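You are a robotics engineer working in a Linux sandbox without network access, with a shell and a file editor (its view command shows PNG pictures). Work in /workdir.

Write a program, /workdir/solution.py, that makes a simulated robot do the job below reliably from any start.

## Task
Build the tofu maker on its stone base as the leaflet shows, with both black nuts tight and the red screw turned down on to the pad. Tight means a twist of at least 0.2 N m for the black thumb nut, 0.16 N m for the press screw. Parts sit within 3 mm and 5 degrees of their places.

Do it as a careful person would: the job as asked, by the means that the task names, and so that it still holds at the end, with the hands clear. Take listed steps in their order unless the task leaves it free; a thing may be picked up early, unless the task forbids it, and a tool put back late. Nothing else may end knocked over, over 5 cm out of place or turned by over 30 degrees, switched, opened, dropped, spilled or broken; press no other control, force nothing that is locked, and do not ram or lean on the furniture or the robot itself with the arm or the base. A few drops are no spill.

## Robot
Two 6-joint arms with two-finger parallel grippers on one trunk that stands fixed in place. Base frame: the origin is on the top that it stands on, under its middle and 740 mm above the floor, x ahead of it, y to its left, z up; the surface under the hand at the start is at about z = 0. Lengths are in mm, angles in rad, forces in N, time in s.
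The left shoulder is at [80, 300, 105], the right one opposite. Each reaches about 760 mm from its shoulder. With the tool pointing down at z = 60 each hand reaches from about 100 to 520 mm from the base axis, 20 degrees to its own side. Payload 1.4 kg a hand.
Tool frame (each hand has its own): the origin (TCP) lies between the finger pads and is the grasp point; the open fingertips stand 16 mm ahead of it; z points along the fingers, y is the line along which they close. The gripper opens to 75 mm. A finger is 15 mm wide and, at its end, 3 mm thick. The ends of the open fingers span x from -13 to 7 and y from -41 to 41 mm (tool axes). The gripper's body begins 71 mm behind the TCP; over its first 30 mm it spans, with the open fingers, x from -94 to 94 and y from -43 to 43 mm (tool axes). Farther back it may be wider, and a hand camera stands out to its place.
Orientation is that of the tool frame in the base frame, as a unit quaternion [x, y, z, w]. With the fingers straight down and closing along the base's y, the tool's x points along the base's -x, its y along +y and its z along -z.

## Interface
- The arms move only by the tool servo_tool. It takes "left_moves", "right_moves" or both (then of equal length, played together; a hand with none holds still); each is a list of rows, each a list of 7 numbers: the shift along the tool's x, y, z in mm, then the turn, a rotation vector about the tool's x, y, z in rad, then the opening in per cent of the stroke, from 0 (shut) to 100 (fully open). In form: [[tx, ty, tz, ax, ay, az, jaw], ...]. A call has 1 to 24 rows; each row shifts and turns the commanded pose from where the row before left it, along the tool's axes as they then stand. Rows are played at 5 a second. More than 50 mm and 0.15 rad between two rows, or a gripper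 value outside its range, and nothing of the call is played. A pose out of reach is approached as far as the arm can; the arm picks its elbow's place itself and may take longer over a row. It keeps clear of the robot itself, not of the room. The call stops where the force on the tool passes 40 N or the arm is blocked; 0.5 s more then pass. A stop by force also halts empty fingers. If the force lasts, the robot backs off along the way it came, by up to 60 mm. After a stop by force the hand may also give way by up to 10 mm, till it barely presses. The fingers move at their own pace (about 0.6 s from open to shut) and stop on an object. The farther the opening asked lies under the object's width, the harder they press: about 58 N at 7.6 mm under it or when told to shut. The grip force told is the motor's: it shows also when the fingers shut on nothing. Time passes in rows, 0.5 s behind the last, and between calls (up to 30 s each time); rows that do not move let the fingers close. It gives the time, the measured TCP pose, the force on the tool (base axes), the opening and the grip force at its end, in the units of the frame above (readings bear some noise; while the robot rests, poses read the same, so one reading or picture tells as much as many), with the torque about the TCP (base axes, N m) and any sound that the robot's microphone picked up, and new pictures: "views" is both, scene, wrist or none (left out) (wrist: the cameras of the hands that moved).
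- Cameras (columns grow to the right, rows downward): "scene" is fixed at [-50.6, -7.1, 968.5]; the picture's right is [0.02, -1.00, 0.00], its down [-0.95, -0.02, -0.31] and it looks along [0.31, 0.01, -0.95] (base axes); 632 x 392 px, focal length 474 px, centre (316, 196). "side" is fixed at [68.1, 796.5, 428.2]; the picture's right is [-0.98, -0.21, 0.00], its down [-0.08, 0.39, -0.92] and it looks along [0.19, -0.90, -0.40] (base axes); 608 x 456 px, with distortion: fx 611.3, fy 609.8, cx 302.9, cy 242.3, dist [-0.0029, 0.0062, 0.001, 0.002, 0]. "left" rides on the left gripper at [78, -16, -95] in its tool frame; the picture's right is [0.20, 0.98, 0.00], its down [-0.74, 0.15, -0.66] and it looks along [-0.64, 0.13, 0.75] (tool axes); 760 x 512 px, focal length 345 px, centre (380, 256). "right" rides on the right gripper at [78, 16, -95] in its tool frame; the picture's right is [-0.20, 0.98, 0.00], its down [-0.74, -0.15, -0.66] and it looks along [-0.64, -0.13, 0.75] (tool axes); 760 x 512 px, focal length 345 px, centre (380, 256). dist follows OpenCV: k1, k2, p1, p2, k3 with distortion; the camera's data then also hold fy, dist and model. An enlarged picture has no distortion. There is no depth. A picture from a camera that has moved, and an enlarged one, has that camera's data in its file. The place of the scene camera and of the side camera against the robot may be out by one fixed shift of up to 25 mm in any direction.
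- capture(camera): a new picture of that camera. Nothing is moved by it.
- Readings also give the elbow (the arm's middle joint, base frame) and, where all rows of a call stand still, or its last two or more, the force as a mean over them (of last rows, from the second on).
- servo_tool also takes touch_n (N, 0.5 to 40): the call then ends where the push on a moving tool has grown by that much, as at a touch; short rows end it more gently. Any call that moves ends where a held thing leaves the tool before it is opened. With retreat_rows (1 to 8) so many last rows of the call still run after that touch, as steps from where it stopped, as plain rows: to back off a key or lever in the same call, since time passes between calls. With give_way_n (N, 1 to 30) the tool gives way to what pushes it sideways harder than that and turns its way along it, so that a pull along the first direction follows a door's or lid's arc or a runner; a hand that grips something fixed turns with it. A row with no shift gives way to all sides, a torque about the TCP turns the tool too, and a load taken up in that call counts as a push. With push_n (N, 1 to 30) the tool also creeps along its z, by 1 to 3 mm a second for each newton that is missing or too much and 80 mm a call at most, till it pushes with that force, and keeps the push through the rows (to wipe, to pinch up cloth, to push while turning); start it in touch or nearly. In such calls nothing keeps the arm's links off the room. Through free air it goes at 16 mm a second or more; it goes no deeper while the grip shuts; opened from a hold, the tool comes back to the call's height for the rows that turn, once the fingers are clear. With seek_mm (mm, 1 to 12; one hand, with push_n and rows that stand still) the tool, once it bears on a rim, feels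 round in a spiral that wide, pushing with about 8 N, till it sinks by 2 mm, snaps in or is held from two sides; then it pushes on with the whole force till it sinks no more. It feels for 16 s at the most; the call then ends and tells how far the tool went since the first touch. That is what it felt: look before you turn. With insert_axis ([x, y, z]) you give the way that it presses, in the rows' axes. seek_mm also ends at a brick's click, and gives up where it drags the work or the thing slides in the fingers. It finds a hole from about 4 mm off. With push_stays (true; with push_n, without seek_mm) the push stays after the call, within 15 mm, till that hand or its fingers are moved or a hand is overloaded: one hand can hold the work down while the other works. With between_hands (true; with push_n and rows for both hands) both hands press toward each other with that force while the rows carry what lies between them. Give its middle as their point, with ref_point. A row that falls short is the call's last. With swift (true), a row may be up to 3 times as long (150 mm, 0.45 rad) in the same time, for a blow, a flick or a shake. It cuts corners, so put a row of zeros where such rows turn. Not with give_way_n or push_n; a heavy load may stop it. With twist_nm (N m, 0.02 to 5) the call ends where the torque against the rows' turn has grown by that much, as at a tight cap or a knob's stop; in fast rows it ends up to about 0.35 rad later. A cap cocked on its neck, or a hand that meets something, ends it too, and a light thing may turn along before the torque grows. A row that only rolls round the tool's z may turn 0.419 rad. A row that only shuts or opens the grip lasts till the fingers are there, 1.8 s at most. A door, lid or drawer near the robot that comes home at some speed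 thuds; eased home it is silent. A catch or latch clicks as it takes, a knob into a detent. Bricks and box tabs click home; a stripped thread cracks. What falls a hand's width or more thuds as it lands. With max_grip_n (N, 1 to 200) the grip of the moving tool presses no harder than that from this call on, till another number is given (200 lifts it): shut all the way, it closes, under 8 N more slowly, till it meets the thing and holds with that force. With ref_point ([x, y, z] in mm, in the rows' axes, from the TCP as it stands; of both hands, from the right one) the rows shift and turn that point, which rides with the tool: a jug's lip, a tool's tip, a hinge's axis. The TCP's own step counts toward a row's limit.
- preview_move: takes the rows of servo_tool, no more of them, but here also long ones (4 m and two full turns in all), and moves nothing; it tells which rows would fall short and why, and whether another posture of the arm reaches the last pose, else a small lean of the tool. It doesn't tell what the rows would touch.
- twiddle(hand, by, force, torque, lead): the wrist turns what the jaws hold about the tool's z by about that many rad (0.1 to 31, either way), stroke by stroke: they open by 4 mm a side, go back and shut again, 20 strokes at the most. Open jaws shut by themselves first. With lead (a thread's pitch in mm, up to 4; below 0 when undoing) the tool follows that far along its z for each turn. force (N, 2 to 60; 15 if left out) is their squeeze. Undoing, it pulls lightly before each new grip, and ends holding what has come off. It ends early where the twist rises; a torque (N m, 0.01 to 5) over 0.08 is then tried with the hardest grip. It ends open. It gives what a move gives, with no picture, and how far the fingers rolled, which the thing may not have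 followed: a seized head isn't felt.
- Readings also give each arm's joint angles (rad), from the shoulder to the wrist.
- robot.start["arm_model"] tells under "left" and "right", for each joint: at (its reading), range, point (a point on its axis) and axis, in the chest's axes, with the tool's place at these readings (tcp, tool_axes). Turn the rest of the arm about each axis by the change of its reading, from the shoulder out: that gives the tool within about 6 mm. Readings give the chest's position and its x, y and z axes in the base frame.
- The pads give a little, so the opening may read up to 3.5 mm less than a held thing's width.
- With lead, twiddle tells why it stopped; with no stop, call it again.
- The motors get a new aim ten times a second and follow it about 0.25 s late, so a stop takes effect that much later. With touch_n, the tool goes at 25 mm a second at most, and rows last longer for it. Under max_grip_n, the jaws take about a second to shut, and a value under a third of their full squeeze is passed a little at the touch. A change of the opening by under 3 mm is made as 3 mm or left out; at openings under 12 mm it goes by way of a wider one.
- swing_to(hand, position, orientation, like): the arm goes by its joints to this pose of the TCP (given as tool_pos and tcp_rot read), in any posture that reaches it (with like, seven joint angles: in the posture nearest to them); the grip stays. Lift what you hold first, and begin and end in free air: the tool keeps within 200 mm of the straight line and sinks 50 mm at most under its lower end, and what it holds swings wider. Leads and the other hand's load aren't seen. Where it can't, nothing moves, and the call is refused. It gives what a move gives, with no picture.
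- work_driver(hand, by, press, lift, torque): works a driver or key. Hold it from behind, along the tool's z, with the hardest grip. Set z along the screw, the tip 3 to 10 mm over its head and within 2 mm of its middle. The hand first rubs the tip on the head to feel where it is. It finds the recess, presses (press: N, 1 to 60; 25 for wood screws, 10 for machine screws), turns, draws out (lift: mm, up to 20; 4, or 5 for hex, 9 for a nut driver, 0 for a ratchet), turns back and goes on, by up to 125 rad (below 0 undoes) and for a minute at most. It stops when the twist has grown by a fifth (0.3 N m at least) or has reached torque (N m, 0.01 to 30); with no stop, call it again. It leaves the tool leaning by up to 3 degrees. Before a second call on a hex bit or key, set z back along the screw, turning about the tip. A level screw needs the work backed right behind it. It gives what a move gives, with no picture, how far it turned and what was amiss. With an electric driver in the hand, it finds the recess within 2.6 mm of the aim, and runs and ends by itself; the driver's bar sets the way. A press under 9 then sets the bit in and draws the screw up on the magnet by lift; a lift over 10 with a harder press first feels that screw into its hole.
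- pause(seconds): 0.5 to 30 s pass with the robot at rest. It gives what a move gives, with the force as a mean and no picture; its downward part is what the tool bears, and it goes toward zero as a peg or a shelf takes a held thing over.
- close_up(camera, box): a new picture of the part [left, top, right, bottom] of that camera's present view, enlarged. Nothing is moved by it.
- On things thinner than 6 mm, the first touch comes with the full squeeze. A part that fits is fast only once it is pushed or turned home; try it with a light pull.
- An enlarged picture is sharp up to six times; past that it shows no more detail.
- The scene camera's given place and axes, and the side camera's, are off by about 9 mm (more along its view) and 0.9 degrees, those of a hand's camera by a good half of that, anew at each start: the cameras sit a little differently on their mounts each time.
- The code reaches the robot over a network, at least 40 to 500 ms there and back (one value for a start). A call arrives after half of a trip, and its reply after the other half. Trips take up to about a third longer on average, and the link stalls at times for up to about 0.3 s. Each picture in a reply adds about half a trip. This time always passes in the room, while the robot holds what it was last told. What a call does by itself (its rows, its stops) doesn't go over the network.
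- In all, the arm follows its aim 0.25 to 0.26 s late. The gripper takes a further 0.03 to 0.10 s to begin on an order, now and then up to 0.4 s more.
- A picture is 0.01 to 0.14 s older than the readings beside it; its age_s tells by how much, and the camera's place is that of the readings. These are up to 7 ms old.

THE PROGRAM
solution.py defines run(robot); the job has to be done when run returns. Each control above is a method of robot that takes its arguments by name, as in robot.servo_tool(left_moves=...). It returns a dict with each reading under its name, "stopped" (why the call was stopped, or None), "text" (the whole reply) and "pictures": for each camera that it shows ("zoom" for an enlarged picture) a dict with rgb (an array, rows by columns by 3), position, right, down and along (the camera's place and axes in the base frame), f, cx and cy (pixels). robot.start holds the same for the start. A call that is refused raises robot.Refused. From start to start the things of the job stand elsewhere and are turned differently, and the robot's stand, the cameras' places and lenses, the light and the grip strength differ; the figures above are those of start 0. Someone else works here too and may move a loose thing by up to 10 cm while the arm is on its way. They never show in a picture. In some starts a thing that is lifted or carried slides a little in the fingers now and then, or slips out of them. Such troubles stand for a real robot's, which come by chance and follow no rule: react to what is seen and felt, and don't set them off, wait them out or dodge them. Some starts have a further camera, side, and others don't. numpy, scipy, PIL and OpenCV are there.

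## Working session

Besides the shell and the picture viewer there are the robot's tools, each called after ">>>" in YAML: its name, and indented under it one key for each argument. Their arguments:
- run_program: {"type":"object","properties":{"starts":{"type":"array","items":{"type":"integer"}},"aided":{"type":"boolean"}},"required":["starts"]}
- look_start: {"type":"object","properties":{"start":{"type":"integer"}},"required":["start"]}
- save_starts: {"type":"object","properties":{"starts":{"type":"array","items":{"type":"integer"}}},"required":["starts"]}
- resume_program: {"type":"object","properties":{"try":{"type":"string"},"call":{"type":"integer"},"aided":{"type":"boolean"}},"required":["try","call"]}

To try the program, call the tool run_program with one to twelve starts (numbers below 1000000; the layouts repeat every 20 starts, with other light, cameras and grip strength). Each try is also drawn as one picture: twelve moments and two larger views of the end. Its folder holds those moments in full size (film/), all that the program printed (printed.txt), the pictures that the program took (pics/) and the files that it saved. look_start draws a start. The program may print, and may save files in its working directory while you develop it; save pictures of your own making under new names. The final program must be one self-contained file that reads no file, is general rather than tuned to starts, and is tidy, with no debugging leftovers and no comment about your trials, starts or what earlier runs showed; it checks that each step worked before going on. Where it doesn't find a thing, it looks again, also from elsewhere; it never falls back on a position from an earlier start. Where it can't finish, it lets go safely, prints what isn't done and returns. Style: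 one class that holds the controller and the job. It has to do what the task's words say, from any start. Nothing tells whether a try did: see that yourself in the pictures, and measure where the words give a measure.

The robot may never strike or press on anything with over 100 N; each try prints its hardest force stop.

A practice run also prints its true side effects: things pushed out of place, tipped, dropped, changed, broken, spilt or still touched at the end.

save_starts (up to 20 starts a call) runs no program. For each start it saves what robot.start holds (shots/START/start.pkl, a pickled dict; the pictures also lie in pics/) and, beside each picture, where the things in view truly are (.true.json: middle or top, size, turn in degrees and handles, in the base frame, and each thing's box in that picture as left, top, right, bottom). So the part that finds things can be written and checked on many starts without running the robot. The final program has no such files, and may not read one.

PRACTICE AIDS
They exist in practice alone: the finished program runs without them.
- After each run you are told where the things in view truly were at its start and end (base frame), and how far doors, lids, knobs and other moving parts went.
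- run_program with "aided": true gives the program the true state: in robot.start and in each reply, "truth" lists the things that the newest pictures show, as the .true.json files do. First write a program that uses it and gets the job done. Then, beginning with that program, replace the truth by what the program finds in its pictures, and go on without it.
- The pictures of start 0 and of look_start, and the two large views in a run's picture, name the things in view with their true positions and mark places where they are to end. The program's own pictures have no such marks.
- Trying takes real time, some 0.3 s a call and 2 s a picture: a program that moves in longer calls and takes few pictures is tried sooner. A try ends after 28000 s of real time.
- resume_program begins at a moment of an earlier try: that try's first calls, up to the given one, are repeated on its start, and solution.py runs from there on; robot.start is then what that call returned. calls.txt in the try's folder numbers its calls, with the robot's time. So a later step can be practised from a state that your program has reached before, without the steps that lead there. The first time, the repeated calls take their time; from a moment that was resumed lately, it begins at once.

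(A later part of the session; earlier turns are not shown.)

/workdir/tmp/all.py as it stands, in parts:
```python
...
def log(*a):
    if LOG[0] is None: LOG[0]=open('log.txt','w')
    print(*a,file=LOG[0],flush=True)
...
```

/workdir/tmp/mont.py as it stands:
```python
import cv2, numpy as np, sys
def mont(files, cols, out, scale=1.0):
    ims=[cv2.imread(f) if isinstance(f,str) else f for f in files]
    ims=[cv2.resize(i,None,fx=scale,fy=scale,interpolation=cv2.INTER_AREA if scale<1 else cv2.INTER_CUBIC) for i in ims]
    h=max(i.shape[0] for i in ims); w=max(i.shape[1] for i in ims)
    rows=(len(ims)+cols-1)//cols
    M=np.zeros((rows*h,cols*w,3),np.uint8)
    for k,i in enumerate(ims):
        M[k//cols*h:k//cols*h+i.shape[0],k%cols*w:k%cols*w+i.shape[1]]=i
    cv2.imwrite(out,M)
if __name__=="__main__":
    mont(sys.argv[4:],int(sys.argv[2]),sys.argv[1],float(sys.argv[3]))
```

View /workdir/runs/029_start66/film.png

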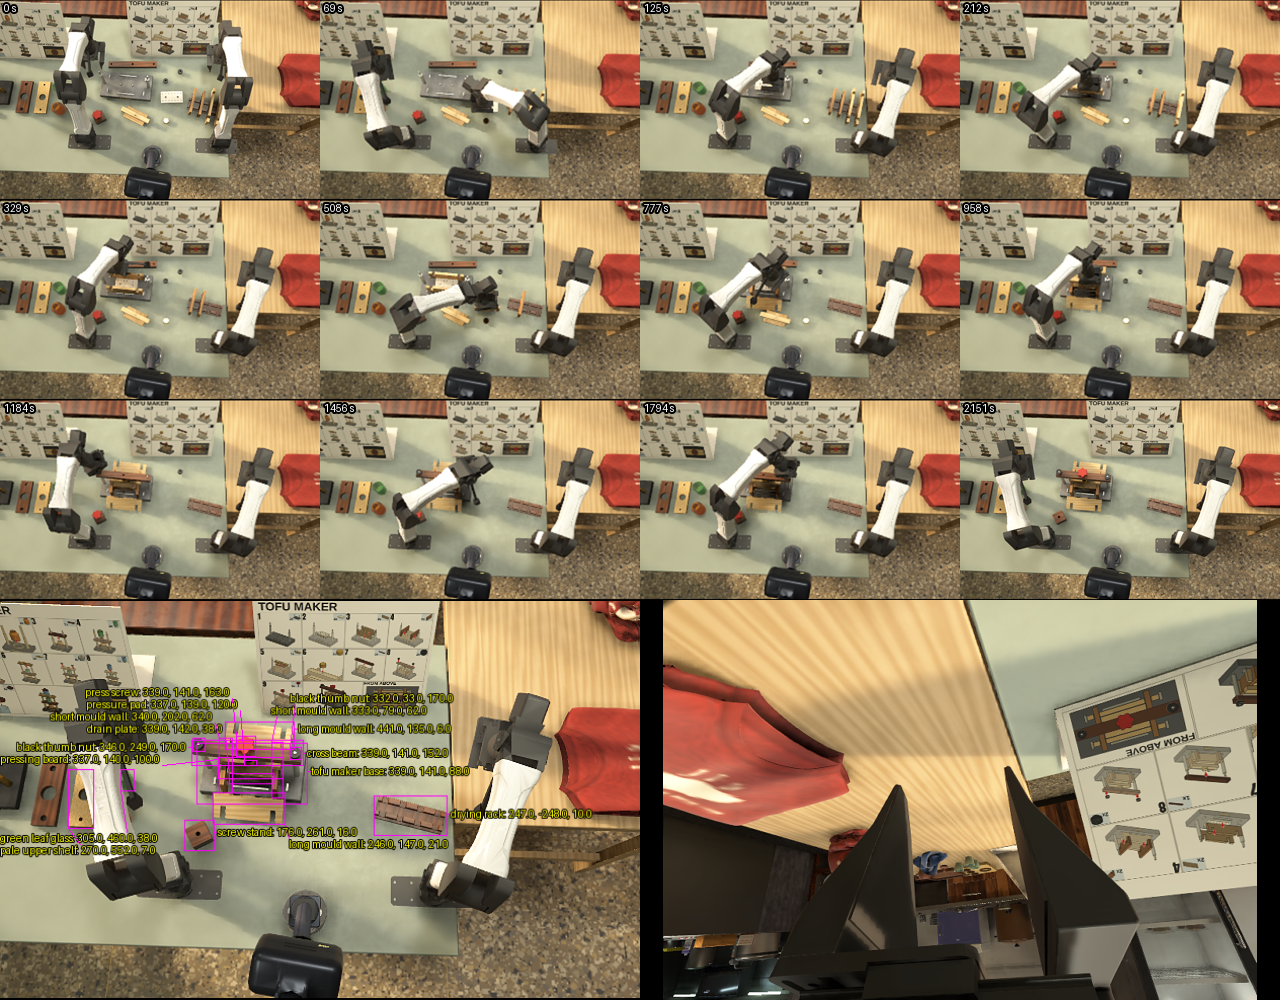

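```bash
cd /workdir/runs && awk '/^INSTALL short wall call 205/{p=1} /^INSTALL short wall call 270/{p=0} p' 029_start66/log.txt | cut -c1-190 | tail -n +14 | head -90
```

```text
#210 left at [230.5 -50.4  58. ] miss [-0.4 -0.4 -0.   0.2  0.2 -0. ] F [-0.8 -1.   1. ]
  #212 held short wall 0.83 op 11.0 grip 54.9 [-0.1 -0.2 -0.2  0.2  0.5 -0.3] (1 1 0 tilt1) 
  #212 t=514.7 cpu0.2 seen S74(1 0 0) Pd79(1 0 -0) N78(3 -1 -0) N77(3 1 -0)
#212 left at [231.2 -47.5  89.1] miss [ 0.1 -2.1  3.3 -0.5 -0.2  0. ] F [-0.3 -1.6 -2.4]
#213 left at [231.9 -47.5 261.3] miss [ 0.2  0.4  1.9 -0.1 -0.1  0.1] F [-4.3  4.4 -6.9]
#214 left at [333.6 203.1 265.3] miss [ 0.5  0.4 -2.   0.1  0.2  0.2] F [1.1 0.  0.3]
  #215 held short wall 0.74 op 11.0 grip 54.9 [-0.4 -0.   0.2 -0.2 -0.6 -0. ] (3 1 0 tilt1) 
  #215 t=524.5 cpu0.2 seen B66(3 1 -0) Bm56(3 1 -0) P88(2 1 0) L81(2 0 0) L80(1 1 1)
#215 left at [334.9 202.5 164.8] miss [-0.8  0.7 -2.2  0.3  0.3  0. ] F [ 2.5 -0.1  1. ]
  #216 held short wall 0.74 op 11.0 grip 55.5 [-0.2  0.   0.1 -0.  -0.2 -0. ] (3 -0 1 tilt1) 
  #216 t=526.3 cpu0.3 seen B68(3 1 -0) Bm69(3 1 -0) P87(2 1 0) L72(2 0 0) L76(1 1 1)
#216 left at [333.9 202.8 151.7] miss [ 0.2  0.9  1.4  0.  -0.5  0.3] F [ 0.6 -0.6  0.8]
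#217 left at [333.4 203.8 144.7] miss [ 0.2 -0.1 -0.   0.1  0.  -0.2] F [ 1.5 -0.6  0.8]
#218 left at [333.1 204.  136.9] miss [ 0.6 -0.3  0.8 -0.1  0.1  0.3] F [-0.5  0.3  0.7]
#219 left at [333.7 204.1 128.3] miss [-0.  -0.4  1.6 -0.1  0.1  0. ] F [1.4 0.  1.9]
#220 left at [333.8 203.7 119.3] miss [-0.1 -0.   2.  -0.1 -0.4 -0.2] F [1.4 0.2 1.9]
#221 left at [336.6 203.  118.5] miss [-2.9  0.7 -6.2  0.3  1.4 -0.1] F [2.6 0.5 2.8]
  #222 held short wall 0.78 op 11.0 grip 54.7 [-0.3 -0.   0.  -0.  -0.1  0. ] (3 -0 -1 tilt1) 
  #222 t=536.7 cpu0.2 seen B63(3 0 -0) Bm69(3 1 -0) L44(-3 0 0 tilt9) L72(1 1 1)
   sunk [ 5.3 -1.1 30.4 -0.2 -1.4 -0.2] [1.  0.3 2.9]
   stir 4.0 [0. 0.] [-3.3 -2.2] [ 1.8 -0.9 30.1  0.3 -0.7  0.4] [-0.8  2.6  1.8]
   stir 4.0 [0. 0.] [ 2.2 -3.3] [ 4.5 -1.6 29.9  0.5 -0.4  0.4] [-3.1  0.9  1.4]
   stir 4.0 [0. 0.] [3.3 2.2] [ 4.6 -0.7 29.9 -0.5 -0.6  0.1] [ 0.  -0.3  2.3]
   stir 4.0 [0. 0.] [-2.2  3.3] [ 0.8 -0.1 30.1 -0.7 -0.7 -0. ] [ 2.3 -0.1  3.4]
  #227 held short wall 0.78 op 11.0 grip 54.9 [-0.2  0.   0.2 -0.  -0.1  0.1] (4 0 0 tilt1) 
  #227 t=546.0 cpu0.2 seen B65(3 0 -0) Bm65(3 1 -0) L80(2 0 0) L76(1 1 1)
   stir 5.5 [-3.8  1.1] [-8.4 -1.9] [-2.9 -1.7 30.1  0.1 -1.   0.2] [-0.7  0.7  2.3]
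   stir 5.5 [-3.8  1.1] [-0.8 -3.5] [ 4.2 -2.5 29.3  0.3 -0.7  0.4] [-2.   0.7  1. ]
   stir 5.5 [-3.8  1.1] [0.8 4.1] [ 4.5 -0.6 29.4 -1.1 -0.7  0.1] [ 0.9 -2.3  1.9]
   stir 5.5 [-3.8  1.1] [-6.8  5.7] [-0.5  0.5 29.7 -1.  -1.2 -0.3] [ 3.3 -0.6  2.5]
  #232 held short wall 0.78 op 11.0 grip 55.1 [-0.1  0.   0.2 -0.1 -0.1  0. ] (3 1 -1 tilt1) 
  #232 t=555.4 cpu0.4 seen B68(3 0 -0) Bm11! L67(2 1 0 tilt2) L37!
   stir 7.0 [-5.5  2.5] [-11.4  -1.3] [-3.9 -2.2 30.4 -0.  -1.3  0.3] [ 0.   2.3 -1.5]
   stir 7.0 [-5.5  2.5] [-1.7 -3.4] [ 3.2 -2.7 30.6  0.2 -0.8  0.4] [-3.3  0.2 -0.5]
   stir 7.0 [-5.5  2.5] [0.3 6.3] [ 2.5  0.1 30.6 -1.4 -0.5 -0.1] [ 1.8 -2.1  0.7]
   stir 7.0 [-5.5  2.5] [-9.4  8.3] [-5.2  0.7 30.6 -1.5 -0.9 -0.4] [ 2.6 -1.6  2.3]
  #237 held short wall 0.73 op 11.0 grip 55.1 [ 0.1  0.   0.1  0.1  0.2 -0.1] (4 1 -1 tilt2) 
  #237 t=564.8 cpu0.4 seen B67(3 0 -0) Bm75(3 1 -0) L27! L80(1 1 1)
   stir 8.5 [-4.4  3.9] [-11.6  -0.8] [-6.5 -0.7 30.2  0.1 -0.8  0.5] [-0.6  0.7  2.3]
   stir 8.5 [-4.4  3.9] [ 0.2 -3.2] [ 2.8 -2.1 30.   0.3 -0.5  0.3] [-4.3  1.1  2.7]
   stir 8.5 [-4.4  3.9] [2.7 8.5] [ 3.3  0.1 30.3 -1.7 -0.2 -0.6] [ 1.7 -3.2  3. ]
   stir 8.5 [-4.4  3.9] [-9.1 11. ] [-5.6  1.1 30.4 -2.  -0.7 -0.8] [ 2.4 -1.5  1.5]
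  #242 held short wall 0.72 op 11.0 grip 54.7 [-0.   0.   0.   0.1  0.1 -0. ] (3 1 0 tilt2) 
  #242 t=574.4 cpu0.4 seen B61(3 0 -0) Bm69(3 1 -0) L27! L71(1 1 1 tilt2)
   stir 10.0 [-2.5  4.4] [-10.9  -1.1] [-5.7 -2.  29.9 -0.1 -0.9  0.2] [-1.1  1.4  1.5]
   stir 10.0 [-2.5  4.4] [ 3. -4.] [ 8.  -3.9 27.9 -0.1 -0.9  0.5] [-2.7 -0.1 -1.4]
   stir 10.0 [-2.5  4.4] [5.8 9.9] [10.   1.  27.2 -1.5 -0.8 -0.9] [ 2.6 -2.5  2.9]
   stir 10.0 [-2.5  4.4] [-8.  12.7] [ 0.8  1.1 29.5 -2.3 -1.8 -0.8] [ 2.3 -0.6  0.8]
  #247 held short wall 0.74 op 11.0 grip 54.8 [ 0.1  0.   0.1 -0.1 -0.2  0. ] (3 1 -0 tilt3) 
  #247 t=583.8 cpu1.2 seen B69(3 0 -0) Bm5! L18! L19!
  #248 held short wall 0.76 op 11.0 grip 55.0 [ 0.  -0.   0.1 -0.1 -0.2  0.1] (4 0 2 tilt1) 
  #248 t=587.8 cpu0.4 seen B68(3 0 -0) Bm0! P87(2 1 0) L7! L35!
#248 left at [332.5 203.2 156.7] miss [ 0.   1.2  1.7  0.1 -0.2  0.3] F [-1.1  2.  -2.2]
  #249 held short wall 0.76 op 11.0 grip 55.6 [-0. -0. -0. -0. -0.  0.] (4 0 1 tilt1) 
  #249 t=589.6 cpu0.5 seen B68(3 0 -0) Bm5! P90(2 1 0) L8! L32!
#249 left at [333.2 203.7 153.9] miss [ 0.2  0.1 -0.4 -0.   0.1 -0.3] F [ 2.1 -0.6  1.8]
#250 left at [335.6 203.9 149.4] miss [-2.1  0.2 -2.3  0.6  0.7 -0.4] F [ 1.9 -2.3  3. ]
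#251 left at [334.3 203.4 142.6] miss [-0.9  0.7 -0.   0.   0.3  0.2] F [1.2 0.4 1.6]
#252 left at [333.  203.4 134.9] miss [ 0.4  0.7  0.8 -0.  -0.2 -0. ] F [ 0.3 -0.6  1.4]
#253 left at [333.8 203.7 129.1] miss [-0.4  0.4 -1.3  0.3  0.1 -0.1] F [ 2.2 -1.4  1.6]
#254 left at [333.4 203.5 122.5] miss [-0.   0.6 -0.3  0.  -0.1  0.1] F [0.9 0.5 1.1]
#255 left at [336.8 203.5 120.5] miss [-3.4  0.6 -5.1  0.4  1.4  0. ] F [ 0.5 -2.4  1.7]
  #256 held short wall 0.84 op 11.0 grip 55.6 [ 0.  -0.  -0.1  0.  -0.1 -0. ] (4 -0 -1 tilt1) 
  #256 t=602.3 cpu1.2 seen B67(3 0 -0) Bm4! P24! L35! L9!
   sunk [ 5.  -0.4 31.9 -0.2 -1.5 -0.1] [ 0.8 -0.9  1.9]
   stir 4.0 [0. 0.] [-3.1 -2.6] [ 2.8 -1.9 32.1  0.  -0.9  0.4] [0.3 1.8 0.6]
   stir 4.0 [0. 0.] [ 2.6 -3.1] [ 3.4 -4.3 27.1 -0.2  0.5  0.2] [-2.8  0.4 -2.2]
   stir 4.0 [0. 0.] [3.1 2.6] [-4.   4.2 19.6  0.3  1.5  0.3] [ 1.7 -2.   1.1]
#260 left at [332.9 204.4 103.8] miss [ 0.5 -0.3 -1.9 -0.1  0.  -0.1] F [ 2.2 -0.7  1.5]
#261 left at [333.5 204.1  95. ] miss [-0.1  0.1  1.8 -0.1 -0.   0.1] F [ 0.  -1.6  2. ]
#262 left at [334.  202.9  90.5] miss [-0.6  1.2 -0.2  0.4  0.2  0. ] F [0.2 0.5 2.5]
  #263 held short wall 0.75 op 11.0 grip 54.6 [-0.1 -0.   0.1  0.   0.2 -0. ] (4 -0 1 tilt1) 
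  #263 t=615.8 cpu0.4 seen B72(3 0 -0) L40! L4!
   sunk [ 0.4 -1.6  1.1 -0.3  0.  -0.1] [0.9 0.2 2.9]
#264 left at [333.6 203.8  90.6] miss [-0.3  0.3 -0.2  0.1  0.  -0. ] F [ 2.6 -0.7  1.3]
#267 left at [333.7 202.6 123.3] miss [-0.4 -0.2 -2.6  0.1  0.5  0. ] F [-0.5  0.2 -0.8]
#268 left at [334.  204.  206.4] miss [-0.2 -0.5  0.9  0.1  0.1 -0.1] F [-3.3 -0.3 -4.4]
#269 left at [279.  265.6 207.5] miss [ 1.3 -0.7 -0.3  0.1  0.3 -0.3] F [ 0.1 -1.4 -0.1]
  #270 t=629.2 cpu1.6 seen B47(3 0 -0) Bm26! Bd7! L14! L10! S74! S55(1 1 0) Pd85(1 -0 -0) N51(3 -1 -0)
#270 left at [281.3 264.5 132.5] miss [-1.4  1.4 -0.4 -0.3  0.4  0.3] F [ 1.6 -0.2  1.9]
INSPECT short wall 0.83 71 [-2.1  1.1 -0.8  0.3 -0.2  0.5] [0.83]
  #270 t=629.2 cpu0.9 seen B47(3 0 -0) Bm25! Bd7! L15! L10! S83(2 2 0) S54(1 1 0) Pd86(1 -0 -0) N50(3 -1 -0)
SET short wall [-1.9  0.3  0.8  0.2 -0.2  0.5]
```

```bash
cd /workdir/runs && awk '/^INSTALL long wall call 90/{p=1} /^INSTALL long wall call 145/{p=0} p' 029_start66/log.txt | cut -c1-190 | tail -n 58
```

```text
PICK left long wall [170.5 -20.5  -0.1]
#107 right at [172.2 -22.1 224.3] miss [-1.1  0.6  0.7  0.1  0.  -0. ] F [-1.5 -0.8 -3.7]
#108 right at [ 289.2 -370.8  224.4] miss [ 0.8  0.9  0.5  0.3 -0.   0.4] F [1.9 0.3 2. ]
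#109 left at [169.7 -20.6 228.8] miss [ 0.9  0.2  0.8 -0.2 -0.1 -0.1] F [ 0.8 -1.   0.7]
  #110 t=278.5 cpu0.5 seen B51(0 1 -0) Bm76(3 1 -0) Bd67(2 1 -0) L66(2 -0 0) L77(2 1 -0) S71(2 0 0) S71(1 0 0) Pd64(1 0 -0)
#110 left at [169.6 -20.5 101.4] miss [ 0.6 -0.4  1.9 -0.2 -0.   0.1] F [ 1.  -2.7  1.9]
  #111 t=281.0 cpu0.5 seen B54(0 1 -0) Bm76(3 1 -0) Bd70(2 1 -0) L64(2 -0 0) L75(2 0 -0) S67(2 0 0) Pd69(1 0 -0)
#111 left at [171.4 -18.7  75.8] miss [-0.7 -1.3  1.7 -0.1 -0.1 -0. ] F [-0.3  1.7  0.9]
  #112 t=283.4 cpu0.4 seen B56(0 1 -0) Bm47(3 1 -0) Bd73(2 1 -0) L68(2 -0 0) L70(2 0 -1) S66(2 0 0) Pd70(1 -0 -0)
#112 left at [171.7 -21.5  53.5] miss [-1.4  1.2 -0.3 -0.   0.  -0.3] F [ 0.1 -0.5  1.2]
  #114 held long wall 0.80 op 11.2 grip 55.3 [ 0.2  0.1 -0.4  0.2 -1.1 -0. ] (2 1 -1) 
  #114 t=287.8 cpu0.3 seen B55(0 1 -0) Bd72(2 1 -0) L63(2 -0 0) S70(2 0 0) S68(1 0 0) Pd67(1 -0 -0)
#114 left at [171.6 -20.3  83.9] miss [-0.9 -1.3  3.8 -0.6 -0.1 -0. ] F [-0.7 -0.6 -2.8]
#115 left at [172.4 -20.4 236.8] miss [ 0.1  0.5 -0.7  0.4 -0.3  0. ] F [-0.5 -2.5  0.3]
#116 left at [373.  140.6 233.6] miss [ 3.9 -1.5  2.5 -0.5 -0.9  0.2] F [-1.4  0.1 -2.7]
  #117 held long wall 0.84 op 11.2 grip 55.1 [ 0.1 -0.2  0.  -0.   0.3 -0.1] (1 1 1 tilt2) 
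  #117 t=298.6 cpu0.4 seen B54(1 1 -1) Bm86(2 1 -0) Bd83(2 1 -0) P80(2 0 0) L72(2 0 0) Sc52(2 0 -0)
#117 left at [376.7 138.  117.5] miss [ 0.1  0.6 -6.2  0.2  0.7  0.2] F [ 1.5 -0.6  1.1]
  #118 held long wall 0.81 op 11.2 grip 55.0 [ 0.1 -0.1 -0.3 -0.   0.2 -0. ] (1 0 1 tilt1) 
  #118 t=300.5 cpu0.4 seen B59(1 1 -1) Bm86(2 1 -0) Bd88(2 1 -0) P82(2 -0 0) L74(2 -0 0) Sc54(2 1 -1)
#118 left at [377.6 139.  101.3] miss [-0.1  0.5 -0.5 -0.1 -0.1 -0.2] F [1.7 0.3 1.5]
#119 left at [376.3 139.8  92.1] miss [ 0.8 -0.1  2.1  0.1 -0.1  0. ] F [ 2.1 -1.1  0. ]
#120 left at [376.5 139.5  90.4] miss [ 0.7  0.1 -5.3  0.1  0.1  0.1] F [4.3 0.4 6.9]
  #121 held long wall 0.80 op 11.2 grip 55.0 [-0.1 -0.1 -0.3 -0.   0.5  0. ] (2 1 1 tilt1) 
  #121 t=305.7 cpu0.4 seen B65(2 1 -1) Bm86(2 1 -0) Bd88(2 1 -0) P79(2 -0 0) L74(2 0 0) Sc58(1 1 -1)
   sunk [-0.6 -0.8  6.5 -0.7 -0.1 -0.2] [ 2.5 -0.3  4.6]
   stir 4.0 [0. 0.] [-0.7  3.9] [-0.8 -1.   6.3 -0.7 -0.1 -0.6] [ 3.  -1.2  4.7]
   stir 4.0 [0. 0.] [-3.9 -0.7] [-2.5 -1.4  6.3 -0.4  0.   0.3] [-0.2  2.3  1.4]
   stir 4.0 [0. 0.] [ 0.7 -3.9] [-1.5 -1.   6.9  0.2  0.7  0.1] [-3.7  1.9  0.6]
   stir 4.0 [0. 0.] [3.9 0.7] [ 0.2 -1.   6.4 -0.   0.6 -0.3] [ 0.9 -1.6  2.2]
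  #126 held long wall 0.78 op 11.2 grip 55.1 [-0.   0.  -0.1 -0.1  0.3 -0.1] (1 1 3 tilt2) 
  #126 t=315.3 cpu0.4 seen B63(1 1 -1) Bm85(2 1 -0) Bd81(2 1 -0) P79(1 -0 0) L75(2 0 0) Sc55(1 1 -1)
   stir 5.5 [1.5 1.4] [0.6 6.8] [-0.1 -1.   4.5 -0.9  0.4 -0.3] [ 5.  -2.4  5. ]
   stir 5.5 [1.5 1.4] [-3.9  0.5] [-2.2 -0.   4.8 -0.8  0.2  0.6] [-2.5  3.8  1.1]
   stir 5.5 [1.5 1.4] [ 2.4 -4. ] [-0.2  1.2  5.4  0.2  0.5  0.4] [-5.3  3.3  1.1]
   stir 5.5 [1.5 1.4] [6.9 2.3] [ 0.9  0.3  4.7 -0.4  1.3 -0.4] [ 1.7 -3.   3.9]
  #131 held long wall 0.74 op 11.2 grip 54.9 [ 0.1 -0.4 -1.6 -0.2  1.1  0.1] (2 1 4 tilt3) 
  #131 t=324.8 cpu0.3 seen B62(1 1 -1) Bm85(2 1 -0) Bd85(2 1 -0) P83(1 -0 0) L74(2 0 0) Sc58(1 2 -1)
   stir 7.0 [2.  1.3] [0.8 8.2] [ 0.6  0.5  5.8 -1.6  0.4 -0.3] [ 2.9 -2.   4.2]
   stir 7.0 [2.  1.3] [-4.9  0.1] [-2.2 -0.7  6.6 -0.6 -0.3  0.5] [-2.6  3.7  1.2]
   stir 7.0 [2.  1.3] [ 3.2 -5.6] [-0.1 -2.4  7.6  0.3  0.9 -0.2] [-1.8  1.2  1.6]
   stir 7.0 [2.  1.3] [8.9 2.5] [ 0.3 -1.9  6.1 -0.6  1.6 -0.6] [-1.2 -1.5  2.7]
  #136 held long wall 0.76 op 11.2 grip 55.0 [-0.1  0.1  0.2 -0.1  0.8 -0.1] (1 1 3 tilt3) 
  #136 t=336.1 cpu0.4 seen B58(1 1 -1) Bm85(2 1 -0) Bd85(2 1 -0) P81(1 -0 0) L76(2 0 0) Sc56(1 2 -1)
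   stir 8.5 [2.4 2.7] [ 1.  11.1] [-0.1  1.3  5.  -1.3  0.1 -0.5] [ 4.6 -4.9  5. ]
   stir 8.5 [2.4 2.7] [-5.9  1.3] [-2.5  0.3  3.   0.1 -0.5 -0.1] [-0.9  2.   0.3]
#139 left at [375.4 140.4  85.2] miss [ 1.5 -0.1 -5.6  0.   0.4  0.2] F [-3.8  0.3  2.7]
  #140 held long wall 0.79 op 11.2 grip 54.7 [ 0.  -0.1  0.1  0.   0.1  0. ] (1 -0 2 tilt1) 
  #140 t=343.6 cpu0.3 seen B66(2 1 -1) Bm88(2 1 -0) Bd88(2 1 -0) P80(1 1 0) L74(2 0 0) Sc55(1 2 -1)
   sunk [-0.7  0.3  2.8  0.  -0.6 -0.3] [-2.   0.9  1.9]
#143 left at [375.7 141.  113.6] miss [ 0.   0.4  2.  -0.  -0.3 -0. ] F [-0.2 -0.3 -2. ]
#144 left at [377.1 140.3 158.9] miss [-1.   1.6  0.1  0.1  0.1  0.3] F [-3.1  0.7 -2.8]
  #145 t=356.1 cpu0.3 seen B62(2 1 -0) Bm83(2 1 -0) P76(1 1 0) L76(2 0 0) L79! S64(2 0 0) S61(1 0 0) N84(2 0 -0)
#145 left at [329.  172.  157.9] miss [-0.2  0.6  1.  -0.1 -0.1  0.3] F [1.  0.6 1.7]
INSPECT long wall 0.77 79 [-1.   0.4 -0.1  0.6 -0.2  0.9] [0.77]
  #145 t=356.1 cpu0.3 seen B62(2 0 -0) Bm82(2 1 -0) P77(2 1 0) L77(2 0 0) L77(0 2 1) S64(2 0 0) S62(1 0 0) N87(2 0 -0)
SET long wall [-2.3  0.8  3.   0.8 -0.9  0.2]
TROUBLE 145 the long wall does not sit in its place
```

```bash
cd /workdir/runs && cat > ../tmp/stat.py <<'EOF'
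import sys,re,glob,os
import numpy as np
def nums(s): return [float(x) for x in re.findall(r'-?\d+\.?\d*(?:e[-+]?\d+)?',s)]
res={}
for pat in sys.argv[1:]:
  for d in sorted(glob.glob('/workdir/runs/'+pat)):
    if not os.path.exists(d+'/log.txt'): continue
    kind=None; cur=[]; final=False
    def flush():
        global cur
        if cur and final: res.setdefault(kind,[]).append(d.split('start')[1]+':'+' '.join(cur))
        cur=[]
    for l in open(d+'/log.txt'):
        if l.startswith('PICK'):
            flush(); kind=re.sub(r'^(left|right) ','',l[5:l.index('[')].strip()); final=prev.startswith('hold') or '027' in d
        elif l.startswith('   sunk'): cur.append('%.0f'%nums(l)[2])
        elif l.startswith('   stir') or l.startswith('   peck'):
            c=l[3]
            if cur and cur[-1][0]==c: cur[-1]=c+'%d'%(int(cur[-1][1:])+1)
            else: cur.append(c+'1')
        prev=l
    flush()
for k,v in res.items():
    v2=[x for x in v if len(x.split())>1]
    print(k,len(v),'|',' | '.join(v2))
EOF
python3 ../tmp/stat.py '027_*' '029_*'; grep -E "TROUBLE|INSPECT|PICK|ferry" 029_start62/log.txt | cut -c1-150 | tail -8; grep -E "TROUBLE|INSPECT|PICK|ferry|TEXT" 029_start63/log.txt | cut -c1-250 | sed -n 9,22p
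```

```text
plate 17 | 42:28 s32 11 s20 13 s20
long wall 30 | 41:9 s20 1 | 41:8 s11 1 | 44:2 s1 2 | 44:6 s12 1 | 45:9 s9 1 | 46:7 s11 1 | 47:2 s1 1 | 47:10 s20 2 s11 2 | 48:14 s28 10 s20 7 s20 | 49:7 s10 1 | 49:11 s10 1 | 50:6 s10 -0 | 50:12 s5 1 | 51:10 s20 11 s20 3 s20 | 62:8 s5 1 | 64:7 s12 1 | 64:7 s2 -0 | 65:5 s12 1 | 66:6 s14 3 | 72:8 s2 0
short wall 23 | 41:30 s2 19 | 43:29 s4 20 | 46:28 s2 20 | 47:56 s7 19 | 64:29 s2 1 | 65:12 s1 1 | 66:30 s20 32 s3 1
board 13 | 43:11 s20 11 s20 11 s20 | 44:10 s20 11 s20 11 s20 | 46:11 s3 -0 | 50:5 s1 6 s1 5 s20 20 s3 6 s1 6 s1 23 s20 -4 | 66:13 s10 2
pad 9 | 47:8 s2 0 | 50:11 s2 -1 | 72:8 s5 -0
beam 7 | 41:20 s3 1 | 46:21 s4 1 | 49:20 s5 0 | 65:20 s2 0 | 72:21 s2 1
nut 14 | 46:14 s5 11 s1 7 | 49:14 s1 7 | 65:14 s5 7 | 65:11 s1 7 | 66:15 s19 12 s2 10 8 | 72:14 s3 8
screw 6 | 49:34 s7 10 | 66:39 s1 33 s1 23 s1 13 | 72:34 s3 10
INSPECT long wall 0.75 102 [ 0.  -0.  -0.1  0.1  0.   0. ] [0.75]
TROUBLE 103 no hand can get at the long wall
INSPECT long wall 0.75 102 [ 0.3  0.  -0.  -0.  -0.   0.1] [0.75]
TROUBLE 104 no hand can get at the long wall
INSPECT long wall 0.75 103 [-0.3  0.   0.   0.1  0.1 -0. ] [0.75]
TROUBLE 105 no hand can get at the long wall
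INSPECT long wall 0.75 102 [-0.1 -0.1 -0.1  0.  -0.1 -0. ] [0.75]
TROUBLE 106 no hand can get at the long wall
  #83 TEXT ['stopped in row 5 (right hand): the held thing left the tool; the commanded pose is now the measured one']
TROUBLE 83 the long wall slipped out of the right hand
INSPECT long wall 0.47 67 [ 11.2  10.5 -62.9  10.9   9.   -5.4] [0.16, 0.18, 0.17, 0.17, 0.13, 0.17, 0.17, 0.2, 0.2, 0.23, 0.24, 0.24, 0.24, 0.35, 0.47, 0.35, 0.44, 0.43, 0.35, 0.41, 0.42, 0.39, 0.35, 0.33, 0.33, 0.29, 0.33, 0.38, 0.3, 0.35, 0.28, 0.
INSPECT long wall 0.56 73 [-14.1   7.8 -57.3   2.1  10.7  -6.5] [0.14, 0.13, 0.12, 0.13, 0.13, 0.14, 0.15, 0.17, 0.14, 0.18, 0.44, 0.45, 0.47, 0.56, 0.52, 0.51, 0.44, 0.47, 0.49, 0.43, 0.43, 0.39, 0.4, 0.41, 0.34, 0.41, 0.38, 0.32, 0.31, 0.32, 0.33, 
ferry right [190.   0.] 60 10.0
PICK right long wall [ 229.  -303.7   42.6]
TROUBLE 90 the long wall is not seen where it was
INSPECT long wall 0.60 81 [-4.6  1.6 -3.6  4.1  8.5 -0.1] [0.42, 0.58, 0.6, 0.57]
ferry right [190.   0.] 60 10.2
PICK right long wall [ 223.1 -301.6   39.3]
TROUBLE 94 the long wall is not seen where it was
INSPECT long wall 0.62 84 [-0.8  0.2 -4.6  0.4 -0.3  0. ] [0.5, 0.49, 0.62, 0.58]
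ferry right [190.   0.] 60 10.2
PICK right long wall [ 221.2 -301.    36. ]
```

```bash
cd /workdir/runs && ls 029_start63/film; python3 ../tmp/mont.py ../tmp/m.jpg 2 1 029_start63/o0081.jpg 029_start63/o0083.jpg 029_start63/o0087.jpg 029_start63/o0090.jpg 2>&1 | tail -1; ls 029_start63/o00[789]*.jpg | tr '\n' ' '; awk '/^INSTALL long wall/{n++} n==2' 029_start63/log.txt | cut -c1-200 | head -24
```

```text
00_0s.png
01_29s.png
02_49s.png
03_63s.png
04_85s.png
05_103s.png
06_122s.png
07_149s.png
08_182s.png
09_205s.png
10_245s.png
11_272s.png

029_start63/o0075.jpg 029_start63/o0078.jpg 029_start63/o0079.jpg 029_start63/o0080.jpg 029_start63/o0082.jpg 029_start63/o0086.jpg 029_start63/o0089.jpg 029_start63/o0090.jpg 029_start63/o0091.jpg 029_start63/o0094.jpg 029_start63/o0097.jpg INSTALL long wall call 75 t 165.4 cpu 39
ferry right [190.   0.] 60 9.1
PICK right long wall [ 245.3 -309.6   10.6]
#76 left at [271.2 157.7 225.8] miss [ 0.6  0.7 -0.7  0.  -0.   0.2] F [-1.9  1.2 -4. ]
#77 left at [289.  367.3 224.8] miss [1.  2.6 0.3 0.  0.4 0.5] F [1.  0.4 2.7]
  #78 t=176.4 cpu0.1 seen L77(3 1 0) S82(3 2 0) S82(3 2 0)
#78 right at [ 245.9 -308.5  115.4] miss [-0.4 -0.9 -0.9  0.1  0.1 -0.3] F [ 2.6 -1.3  0.7]
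  #79 t=178.4 cpu0.2 seen L77(3 1 0) S76(3 2 0) S81(4 2 0)
#79 right at [ 244.7 -309.4   87.3] miss [ 0.3 -0.1  0.9 -0.1 -0.4 -0.2] F [0.  1.2 1.1]
  #80 t=180.3 cpu0.2 seen L78(3 1 0) S72(3 2 0) S87(4 2 0)
#80 right at [ 245.4 -309.9   63.1] miss [-0.7 -0.   0.1 -0.1 -0.3 -0.1] F [0.2 0.  1.5]
  #82 held long wall 0.77 op 11.2 grip 59.1 [-0.1  0.  -0.9 -0.4 -0.5 -0.1] (3 1 1 tilt1) 
  #82 t=184.0 cpu0.1 seen S78(3 2 0) S83(4 2 0)
#82 right at [ 244.9 -310.7   96.1] miss [ 0.5  0.9  1.9  0.  -0.2  0.2] F [-0.9  0.2 -2.6]
  #83 TEXT ['stopped in row 5 (right hand): the held thing left the tool; the commanded pose is now the measured one']
TROUBLE 83 the long wall slipped out of the right hand
```

```bash
cd /workdir/runs && python3 ../tmp/mont.py ../tmp/m.jpg 2 1 029_start63/o0082.jpg 029_start63/o0086.jpg 029_start63/o0089.jpg 029_start63/o0097.jpg
```

```text
(no output)
```

View /workdir/tmp/m.jpg

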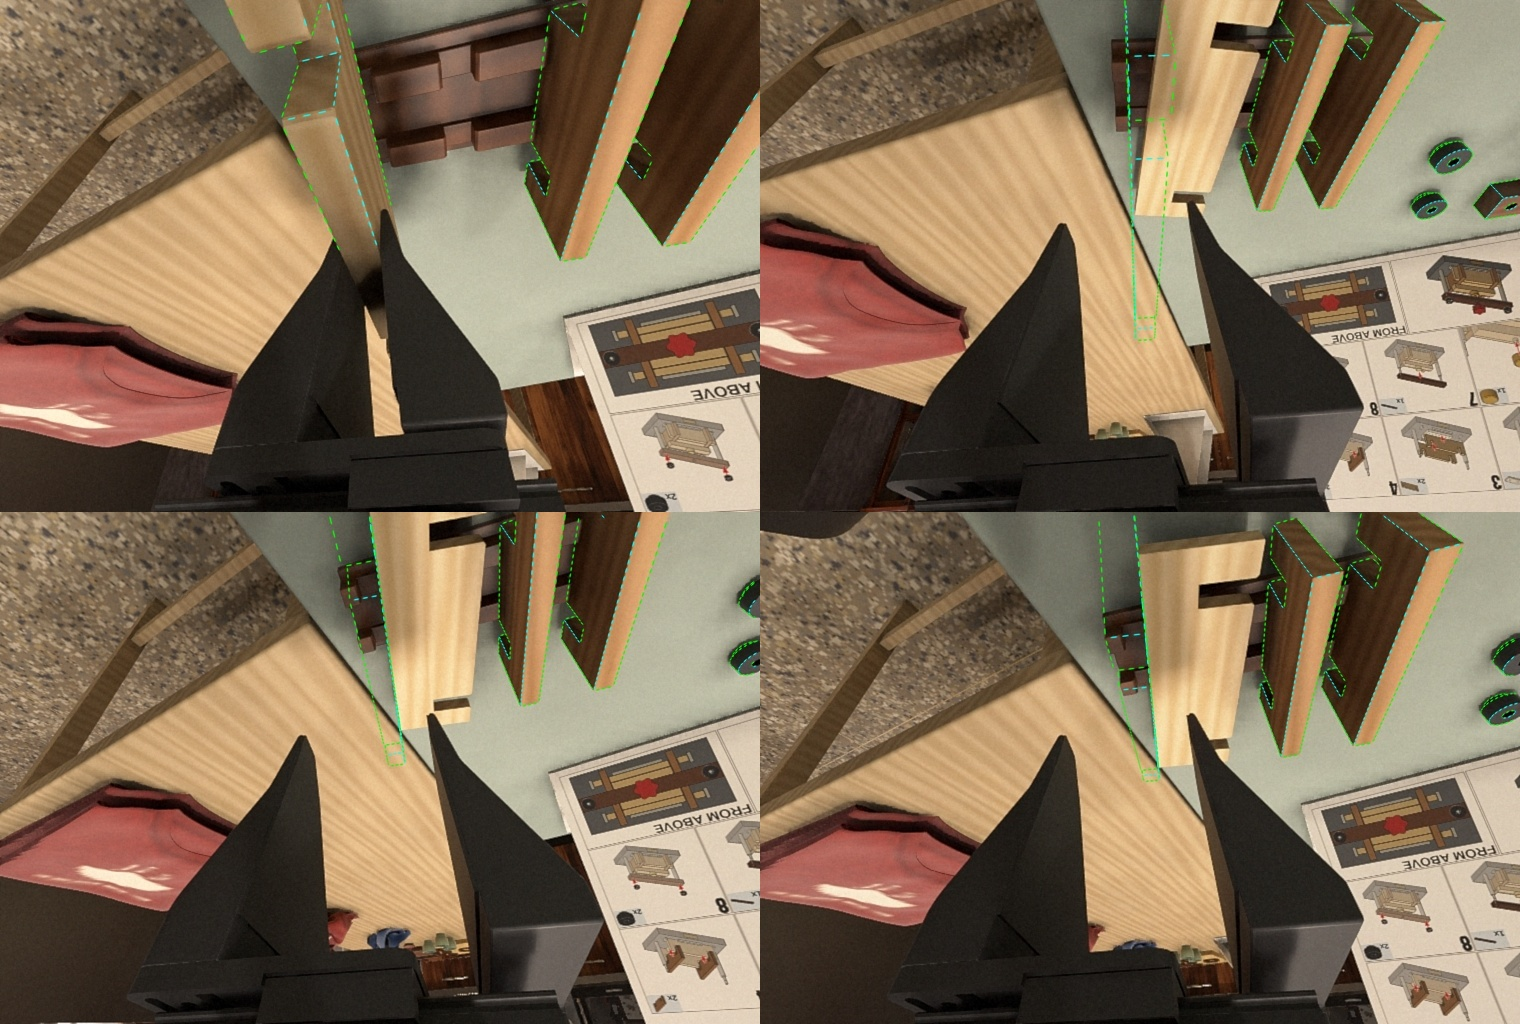

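```bash
cd /workdir/runs && for d in 027_start* 029_start6[2-6] 029_start72 01[0-9]_* 02[0-5]_*; do [ -f $d/log.txt ] && awk -v d=$d '/^PICK/{n++; p=$2" "$3" "$4} /left the tool/{print d, "pick",n,p, "OUT", $1} /SLID/{print d,"pick",n,p,$0}' $d/log.txt | cut -c1-170; done; for d in 027_start*; do echo -n "$d:$(grep -c ^PICK $d/log.txt) "; done; echo; grep -E "^PICK|held" 027_start40/log.txt | tail -4 | cut -c1-150;  grep -E "^PICK|held" 027_start45/log.txt | tail -3 | cut -c1-150; grep -E "^PICK|held" 027_start51/log.txt | tail -3 | cut -c1-150
```

```text
027_start40 pick 2 plate [170.2 1. OUT #30
027_start40 pick 2 plate [170.2 1. OUT #30
027_start40 pick 2 plate [170.2 1. OUT <run_path>.Trouble:
027_start41 pick 6 short wall [   #143 held short wall 0.86 op 10.7 grip 52.0 [ 1.4  0.1 14.3 -0.8 -0.8 -0.3] SLID
027_start41 pick 9 short wall [230.7 OUT #200
027_start41 pick 9 short wall [230.7 OUT #200
027_start41 pick 14 nut [456.4 -91.8 OUT #396
027_start41 pick 14 nut [456.4 -91.8 OUT swing
027_start43 pick 1 plate [301.6 -75.   #18 held plate 0.91 op 58.5 grip 57.2 [ 1.9  0.   8.   0.1  0.7 -0.4] SLID
027_start43 pick 5 long wall [171.6 OUT #86
027_start43 pick 5 long wall [171.6 OUT #86
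027_start43 pick 5 long wall [171.6   #89 held long wall 0.46 op 0.0 grip 43.2 [11.  -1.4  8.9  0.6  2.5 -0.5] SLID
027_start43 pick 5 long wall [171.6   #94 held long wall 0.48 op 0.0 grip 43.3 [ 3.3 -2.4 24.5  0.7  6.4 -1.7] SLID
027_start43 pick 6 short wall [   #107 held short wall 0.81 op 11.0 grip 58.6 [-2.3  0.1 -2.9  0.9 17.8 -0.1] SLID
027_start43 pick 6 short wall [   #108 held short wall 0.77 op 11.0 grip 59.0 [-3.3 -0.2 -2.3 -0.2 20.3  0.4] SLID
027_start43 pick 7 short wall [190.3   #123 held short wall 0.89 op 11.1 grip 58.7 [11.  -0.  -7.1 -0.5 -6.1 -0.3] SLID
027_start46 pick 14 nut [377.7 -51.2 OUT #337
027_start46 pick 14 nut [377.7 -51.2 OUT swing
027_start48 pick 2 long wall [   #36 held long wall 0.74 op 11.1 grip 59.7 [ 3.7  0.6  3.   0.3  1.  -0.4] SLID
027_start48 pick 5 long wall [172.7   #90 held long wall 0.89 op 11.1 grip 59.9 [ 1.3 -0.4  3.9  0.2 -1.9  0.1] SLID
027_start50 pick 2 long wall [   #32 held long wall 0.77 op 11.1 grip 54.8 [ 0.3  0.2  3.7 -0.2 -1.6 -0.2] SLID
027_start50 pick 10 board [216.4 186.7   #197 held board 0.48 op 0.0 grip 42.5 [ 2.1  0.7 -7.3 -3.5  0.7  0.5] SLID
027_start50 pick 10 board [216.4 186.7   #198 held board 0.52 op 0.0 grip 42.6 [ 3.7  0.3  9.2  1.4  0.5 -0.1] SLID
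027_start50 pick 10 board [216.4 186.7   #199 held board 0.50 op 0.0 grip 42.8 [ 4.6 -0.1  7.2 -0.3  1.2  0.1] SLID
027_start50 pick 10 board [216.4 186.7   #201 held board 0.53 op 0.0 grip 42.3 [ 3.6  0.4 -7.  -0.1  0.4 -0.5] SLID
027_start50 pick 10 board [216.4 186.7   #203 held board 0.51 op 0.0 grip 42.4 [ 7.5  1.3 -8.7  1.6 -1.2 -0.3] SLID
027_start50 pick 10 board [216.4 186.7   #205 held board 0.57 op 0.0 grip 42.3 [ 2.7 -1.1 -5.2 -1.  -0.8 -0.1] SLID
027_start50 pick 10 board [216.4 186.7   #215 held board 0.61 op 0.0 grip 41.9 [ -6.6  -0.1 -22.6   2.3   0.3  -0.2] SLID
027_start50 pick 10 board [216.4 186.7   #220 held board 0.57 op 0.0 grip 42.3 [12.4 -2.6 -2.2  2.  -0.7  0. ] SLID
027_start50 pick 10 board [216.4 186.7   #225 held board 0.58 op 0.0 grip 42.7 [-0.1 -0.8  4.2  1.9 -1.9  0.7] SLID
027_start50 pick 10 board [216.4 186.7   #230 held board 0.53 op 0.0 grip 42.5 [-6.5 -0.8 17.   1.9 -1.3  0.9] SLID
027_start50 pick 10 board [216.4 186.7   #231 held board 0.49 op 0.0 grip 42.4 [-7.3  1.3  0.5 -1.  -5.   1.8] SLID
027_start50 pick 10 board [216.4 186.7   #232 held board 0.55 op 0.0 grip 42.2 [-7.2  1.5  0.4 -0.7 -2.3  1.4] SLID
027_start50 pick 10 board [216.4 186.7   #233 held board 0.58 op 0.0 grip 42.0 [-9.3  0.3  0.4 -0.4 -0.5  0.3] SLID
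027_start50 pick 10 board [216.4 186.7   #236 held board 0.59 op 0.0 grip 42.9 [-5.   1.2 -0.9 -1.  -1.1 -0.3] SLID
027_start50 pick 10 board [216.4 186.7   #240 held board 0.49 op 0.0 grip 42.2 [  6.1  -0.  -10.8  -1.3  -0.3   0.8] SLID
027_start50 pick 10 board [216.4 186.7   #242 held board 0.50 op 0.0 grip 42.1 [ 2.8  0.6 -9.8 -0.2 -0.9  0.5] SLID
027_start50 pick 10 board [216.4 186.7   #244 held board 0.57 op 0.0 grip 41.6 [-1.5 -0.9 -6.2  6.4  1.6  0.9] SLID
027_start50 pick 10 board [216.4 186.7   #245 held board 0.61 op 0.0 grip 42.3 [ 5.7 -1.5 -5.4  0.  -1.1 -0.1] SLID
027_start50 pick 10 board [216.4 186.7   #249 held board 0.59 op 0.0 grip 42.2 [-3.1 -0.7 -3.7 -0.1 -1.8 -0.2] SLID
027_start50 pick 10 board [216.4 186.7   #254 held board 0.49 op 0.0 grip 42.4 [24.8 -2.  -2.   1.8 -2.3  1.4] SLID
027_start50 pick 10 board [216.4 186.7   #259 held board 0.48 op 0.0 grip 42.1 [12.4 -0.5 -0.1 -0.5 -2.7 -3.8] SLID
027_start50 pick 10 board [216.4 186.7   #264 held board 0.48 op 0.0 grip 41.9 [ 0.8  0.2  0.5  4.9  3.8 -2.3] SLID
027_start50 pick 10 board [216.4 186.7   #269 held board 0.48 op 0.0 grip 42.3 [-6.9  0.  10.7  2.6  6.6 -2.6] SLID
027_start51 pick 1 plate [301. -71.7 OUT #12
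027_start51 pick 1 plate [301. -71.7 OUT #12
027_start51 pick 3 long wall [191.5   #49 held long wall 0.86 op 11.0 grip 59.0 [ 1.  -0.2  5.5 -0.5 -0.  -0.2] SLID
029_start63 pick 4 right long wall OUT #83
029_start66 pick 16 left board [183.5   #366 held board 0.72 op 21.2 grip 54.8 [-0.2 -0.1 -3.5 -1.  -0.6 -0.1] (3 1 -1 tilt4) SLID
029_start72 pick 2 right long wall   #43 held long wall 0.85 op 11.0 grip 58.9 [ 1.  -0.1  5.4 -0.3 -1.5  0. ] (-0 2 1 tilt1) SLID
029_start72 pick 3 left long wall   #62 held long wall 0.80 op 11.0 grip 59.4 [ 1.5  0.1  6.5  0.3 -2.2  0.1] (2 1 -2 tilt2) SLID
029_start72 pick 4 right long wall   #85 held long wall 0.83 op 11.0 grip 59.1 [ 1.3  0.3  4.8  0.6 -1.3 -0.1] (-1 0 1 tilt1) SLID
029_start72 pick 5 left long wall   #105 held long wall 0.83 op 11.2 grip 59.5 [ 1.6 -0.   3.2  0.  -0.5 -0. ] (0 0 1 tilt1) SLID
011_start1 pick     #31 held long wall 0.78 op 11.2 grip 51.7 [ 1.1 -0.1  3.4 -0.1  0.3 -0.3] SLID
011_start1 pick     #92 held long wall 0.75 op 11.2 grip 52.2 [ 7.9  0.3 -1.4 -2.9  1.6  0.1] SLID
011_start1 pick     #95 held long wall 0.77 op 11.2 grip 51.7 [-7.4 -0.2  1.6  5.   0.6 -1.1] SLID
017_start1 pick     #31 held long wall 0.77 op 11.2 grip 52.1 [ 1.1 -0.1  3.5 -0.1  0.2 -0.3] SLID
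017_start1 pick     #82 held long wall 0.74 op 11.2 grip 52.2 [ 7.8  0.4 -0.8 -3.3  2.8 -0.1] SLID
017_start1 pick     #85 held long wall 0.82 op 11.2 grip 52.3 [-7.6 -0.9 -1.6  2.8 -3.4  0.3] SLID
027_start40:2 027_start41:15 027_start42:2 027_start43:10 027_start44:11 027_start45:3 027_start46:16 027_start47:11 027_start48:5 027_start49:15 027_start50:11 027_start51:3 
  #27 held plate 0.86 op 58.5 grip 58.4 [ 0.4  0.  -0.2  0.2 -0.1  0.1] 
  #30 TEXT ['stopped in row 5 (left hand): the held thing left the tool; the commanded pose is now the measured one']
#30 left at [344.7 140.8  74.7] miss [ 0.5  4.  -3.9  0.3 -0.1  0.2] F [-0.9  0.8  0.5] stopped in row 5 (left hand): the held thing left the tool; th
<run_path>.Trouble: the left arm was stopped on its way: stopped in row 5 (left hand): the held thing left the tool; the commanded pose is now the mea
  #58 held long wall 0.85 op 11.2 grip 52.6 [-0.1 -0.  -0.3  0.2  0.6  0.1] 
  #63 held long wall 0.86 op 11.2 grip 53.3 [-0.1  0.  -0.2 -0.   1.   0. ] 
  #65 held long wall 0.84 op 11.2 grip 53.1 [ 0.  -0.  -0.1  0.   0.2  0. ] 
  #137 held long wall 0.80 op 11.0 grip 59.1 [ 0.  -0.   0.5 -0.2 -0.2 -0.2] 
  #142 held long wall 0.82 op 11.0 grip 58.9 [-0.  -0.   0.2 -0.1 -0.  -0.1] 
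  #143 held long wall 0.86 op 11.0 grip 58.8 [-0.   0.   0.2 -0.2  0.  -0.1] 
```

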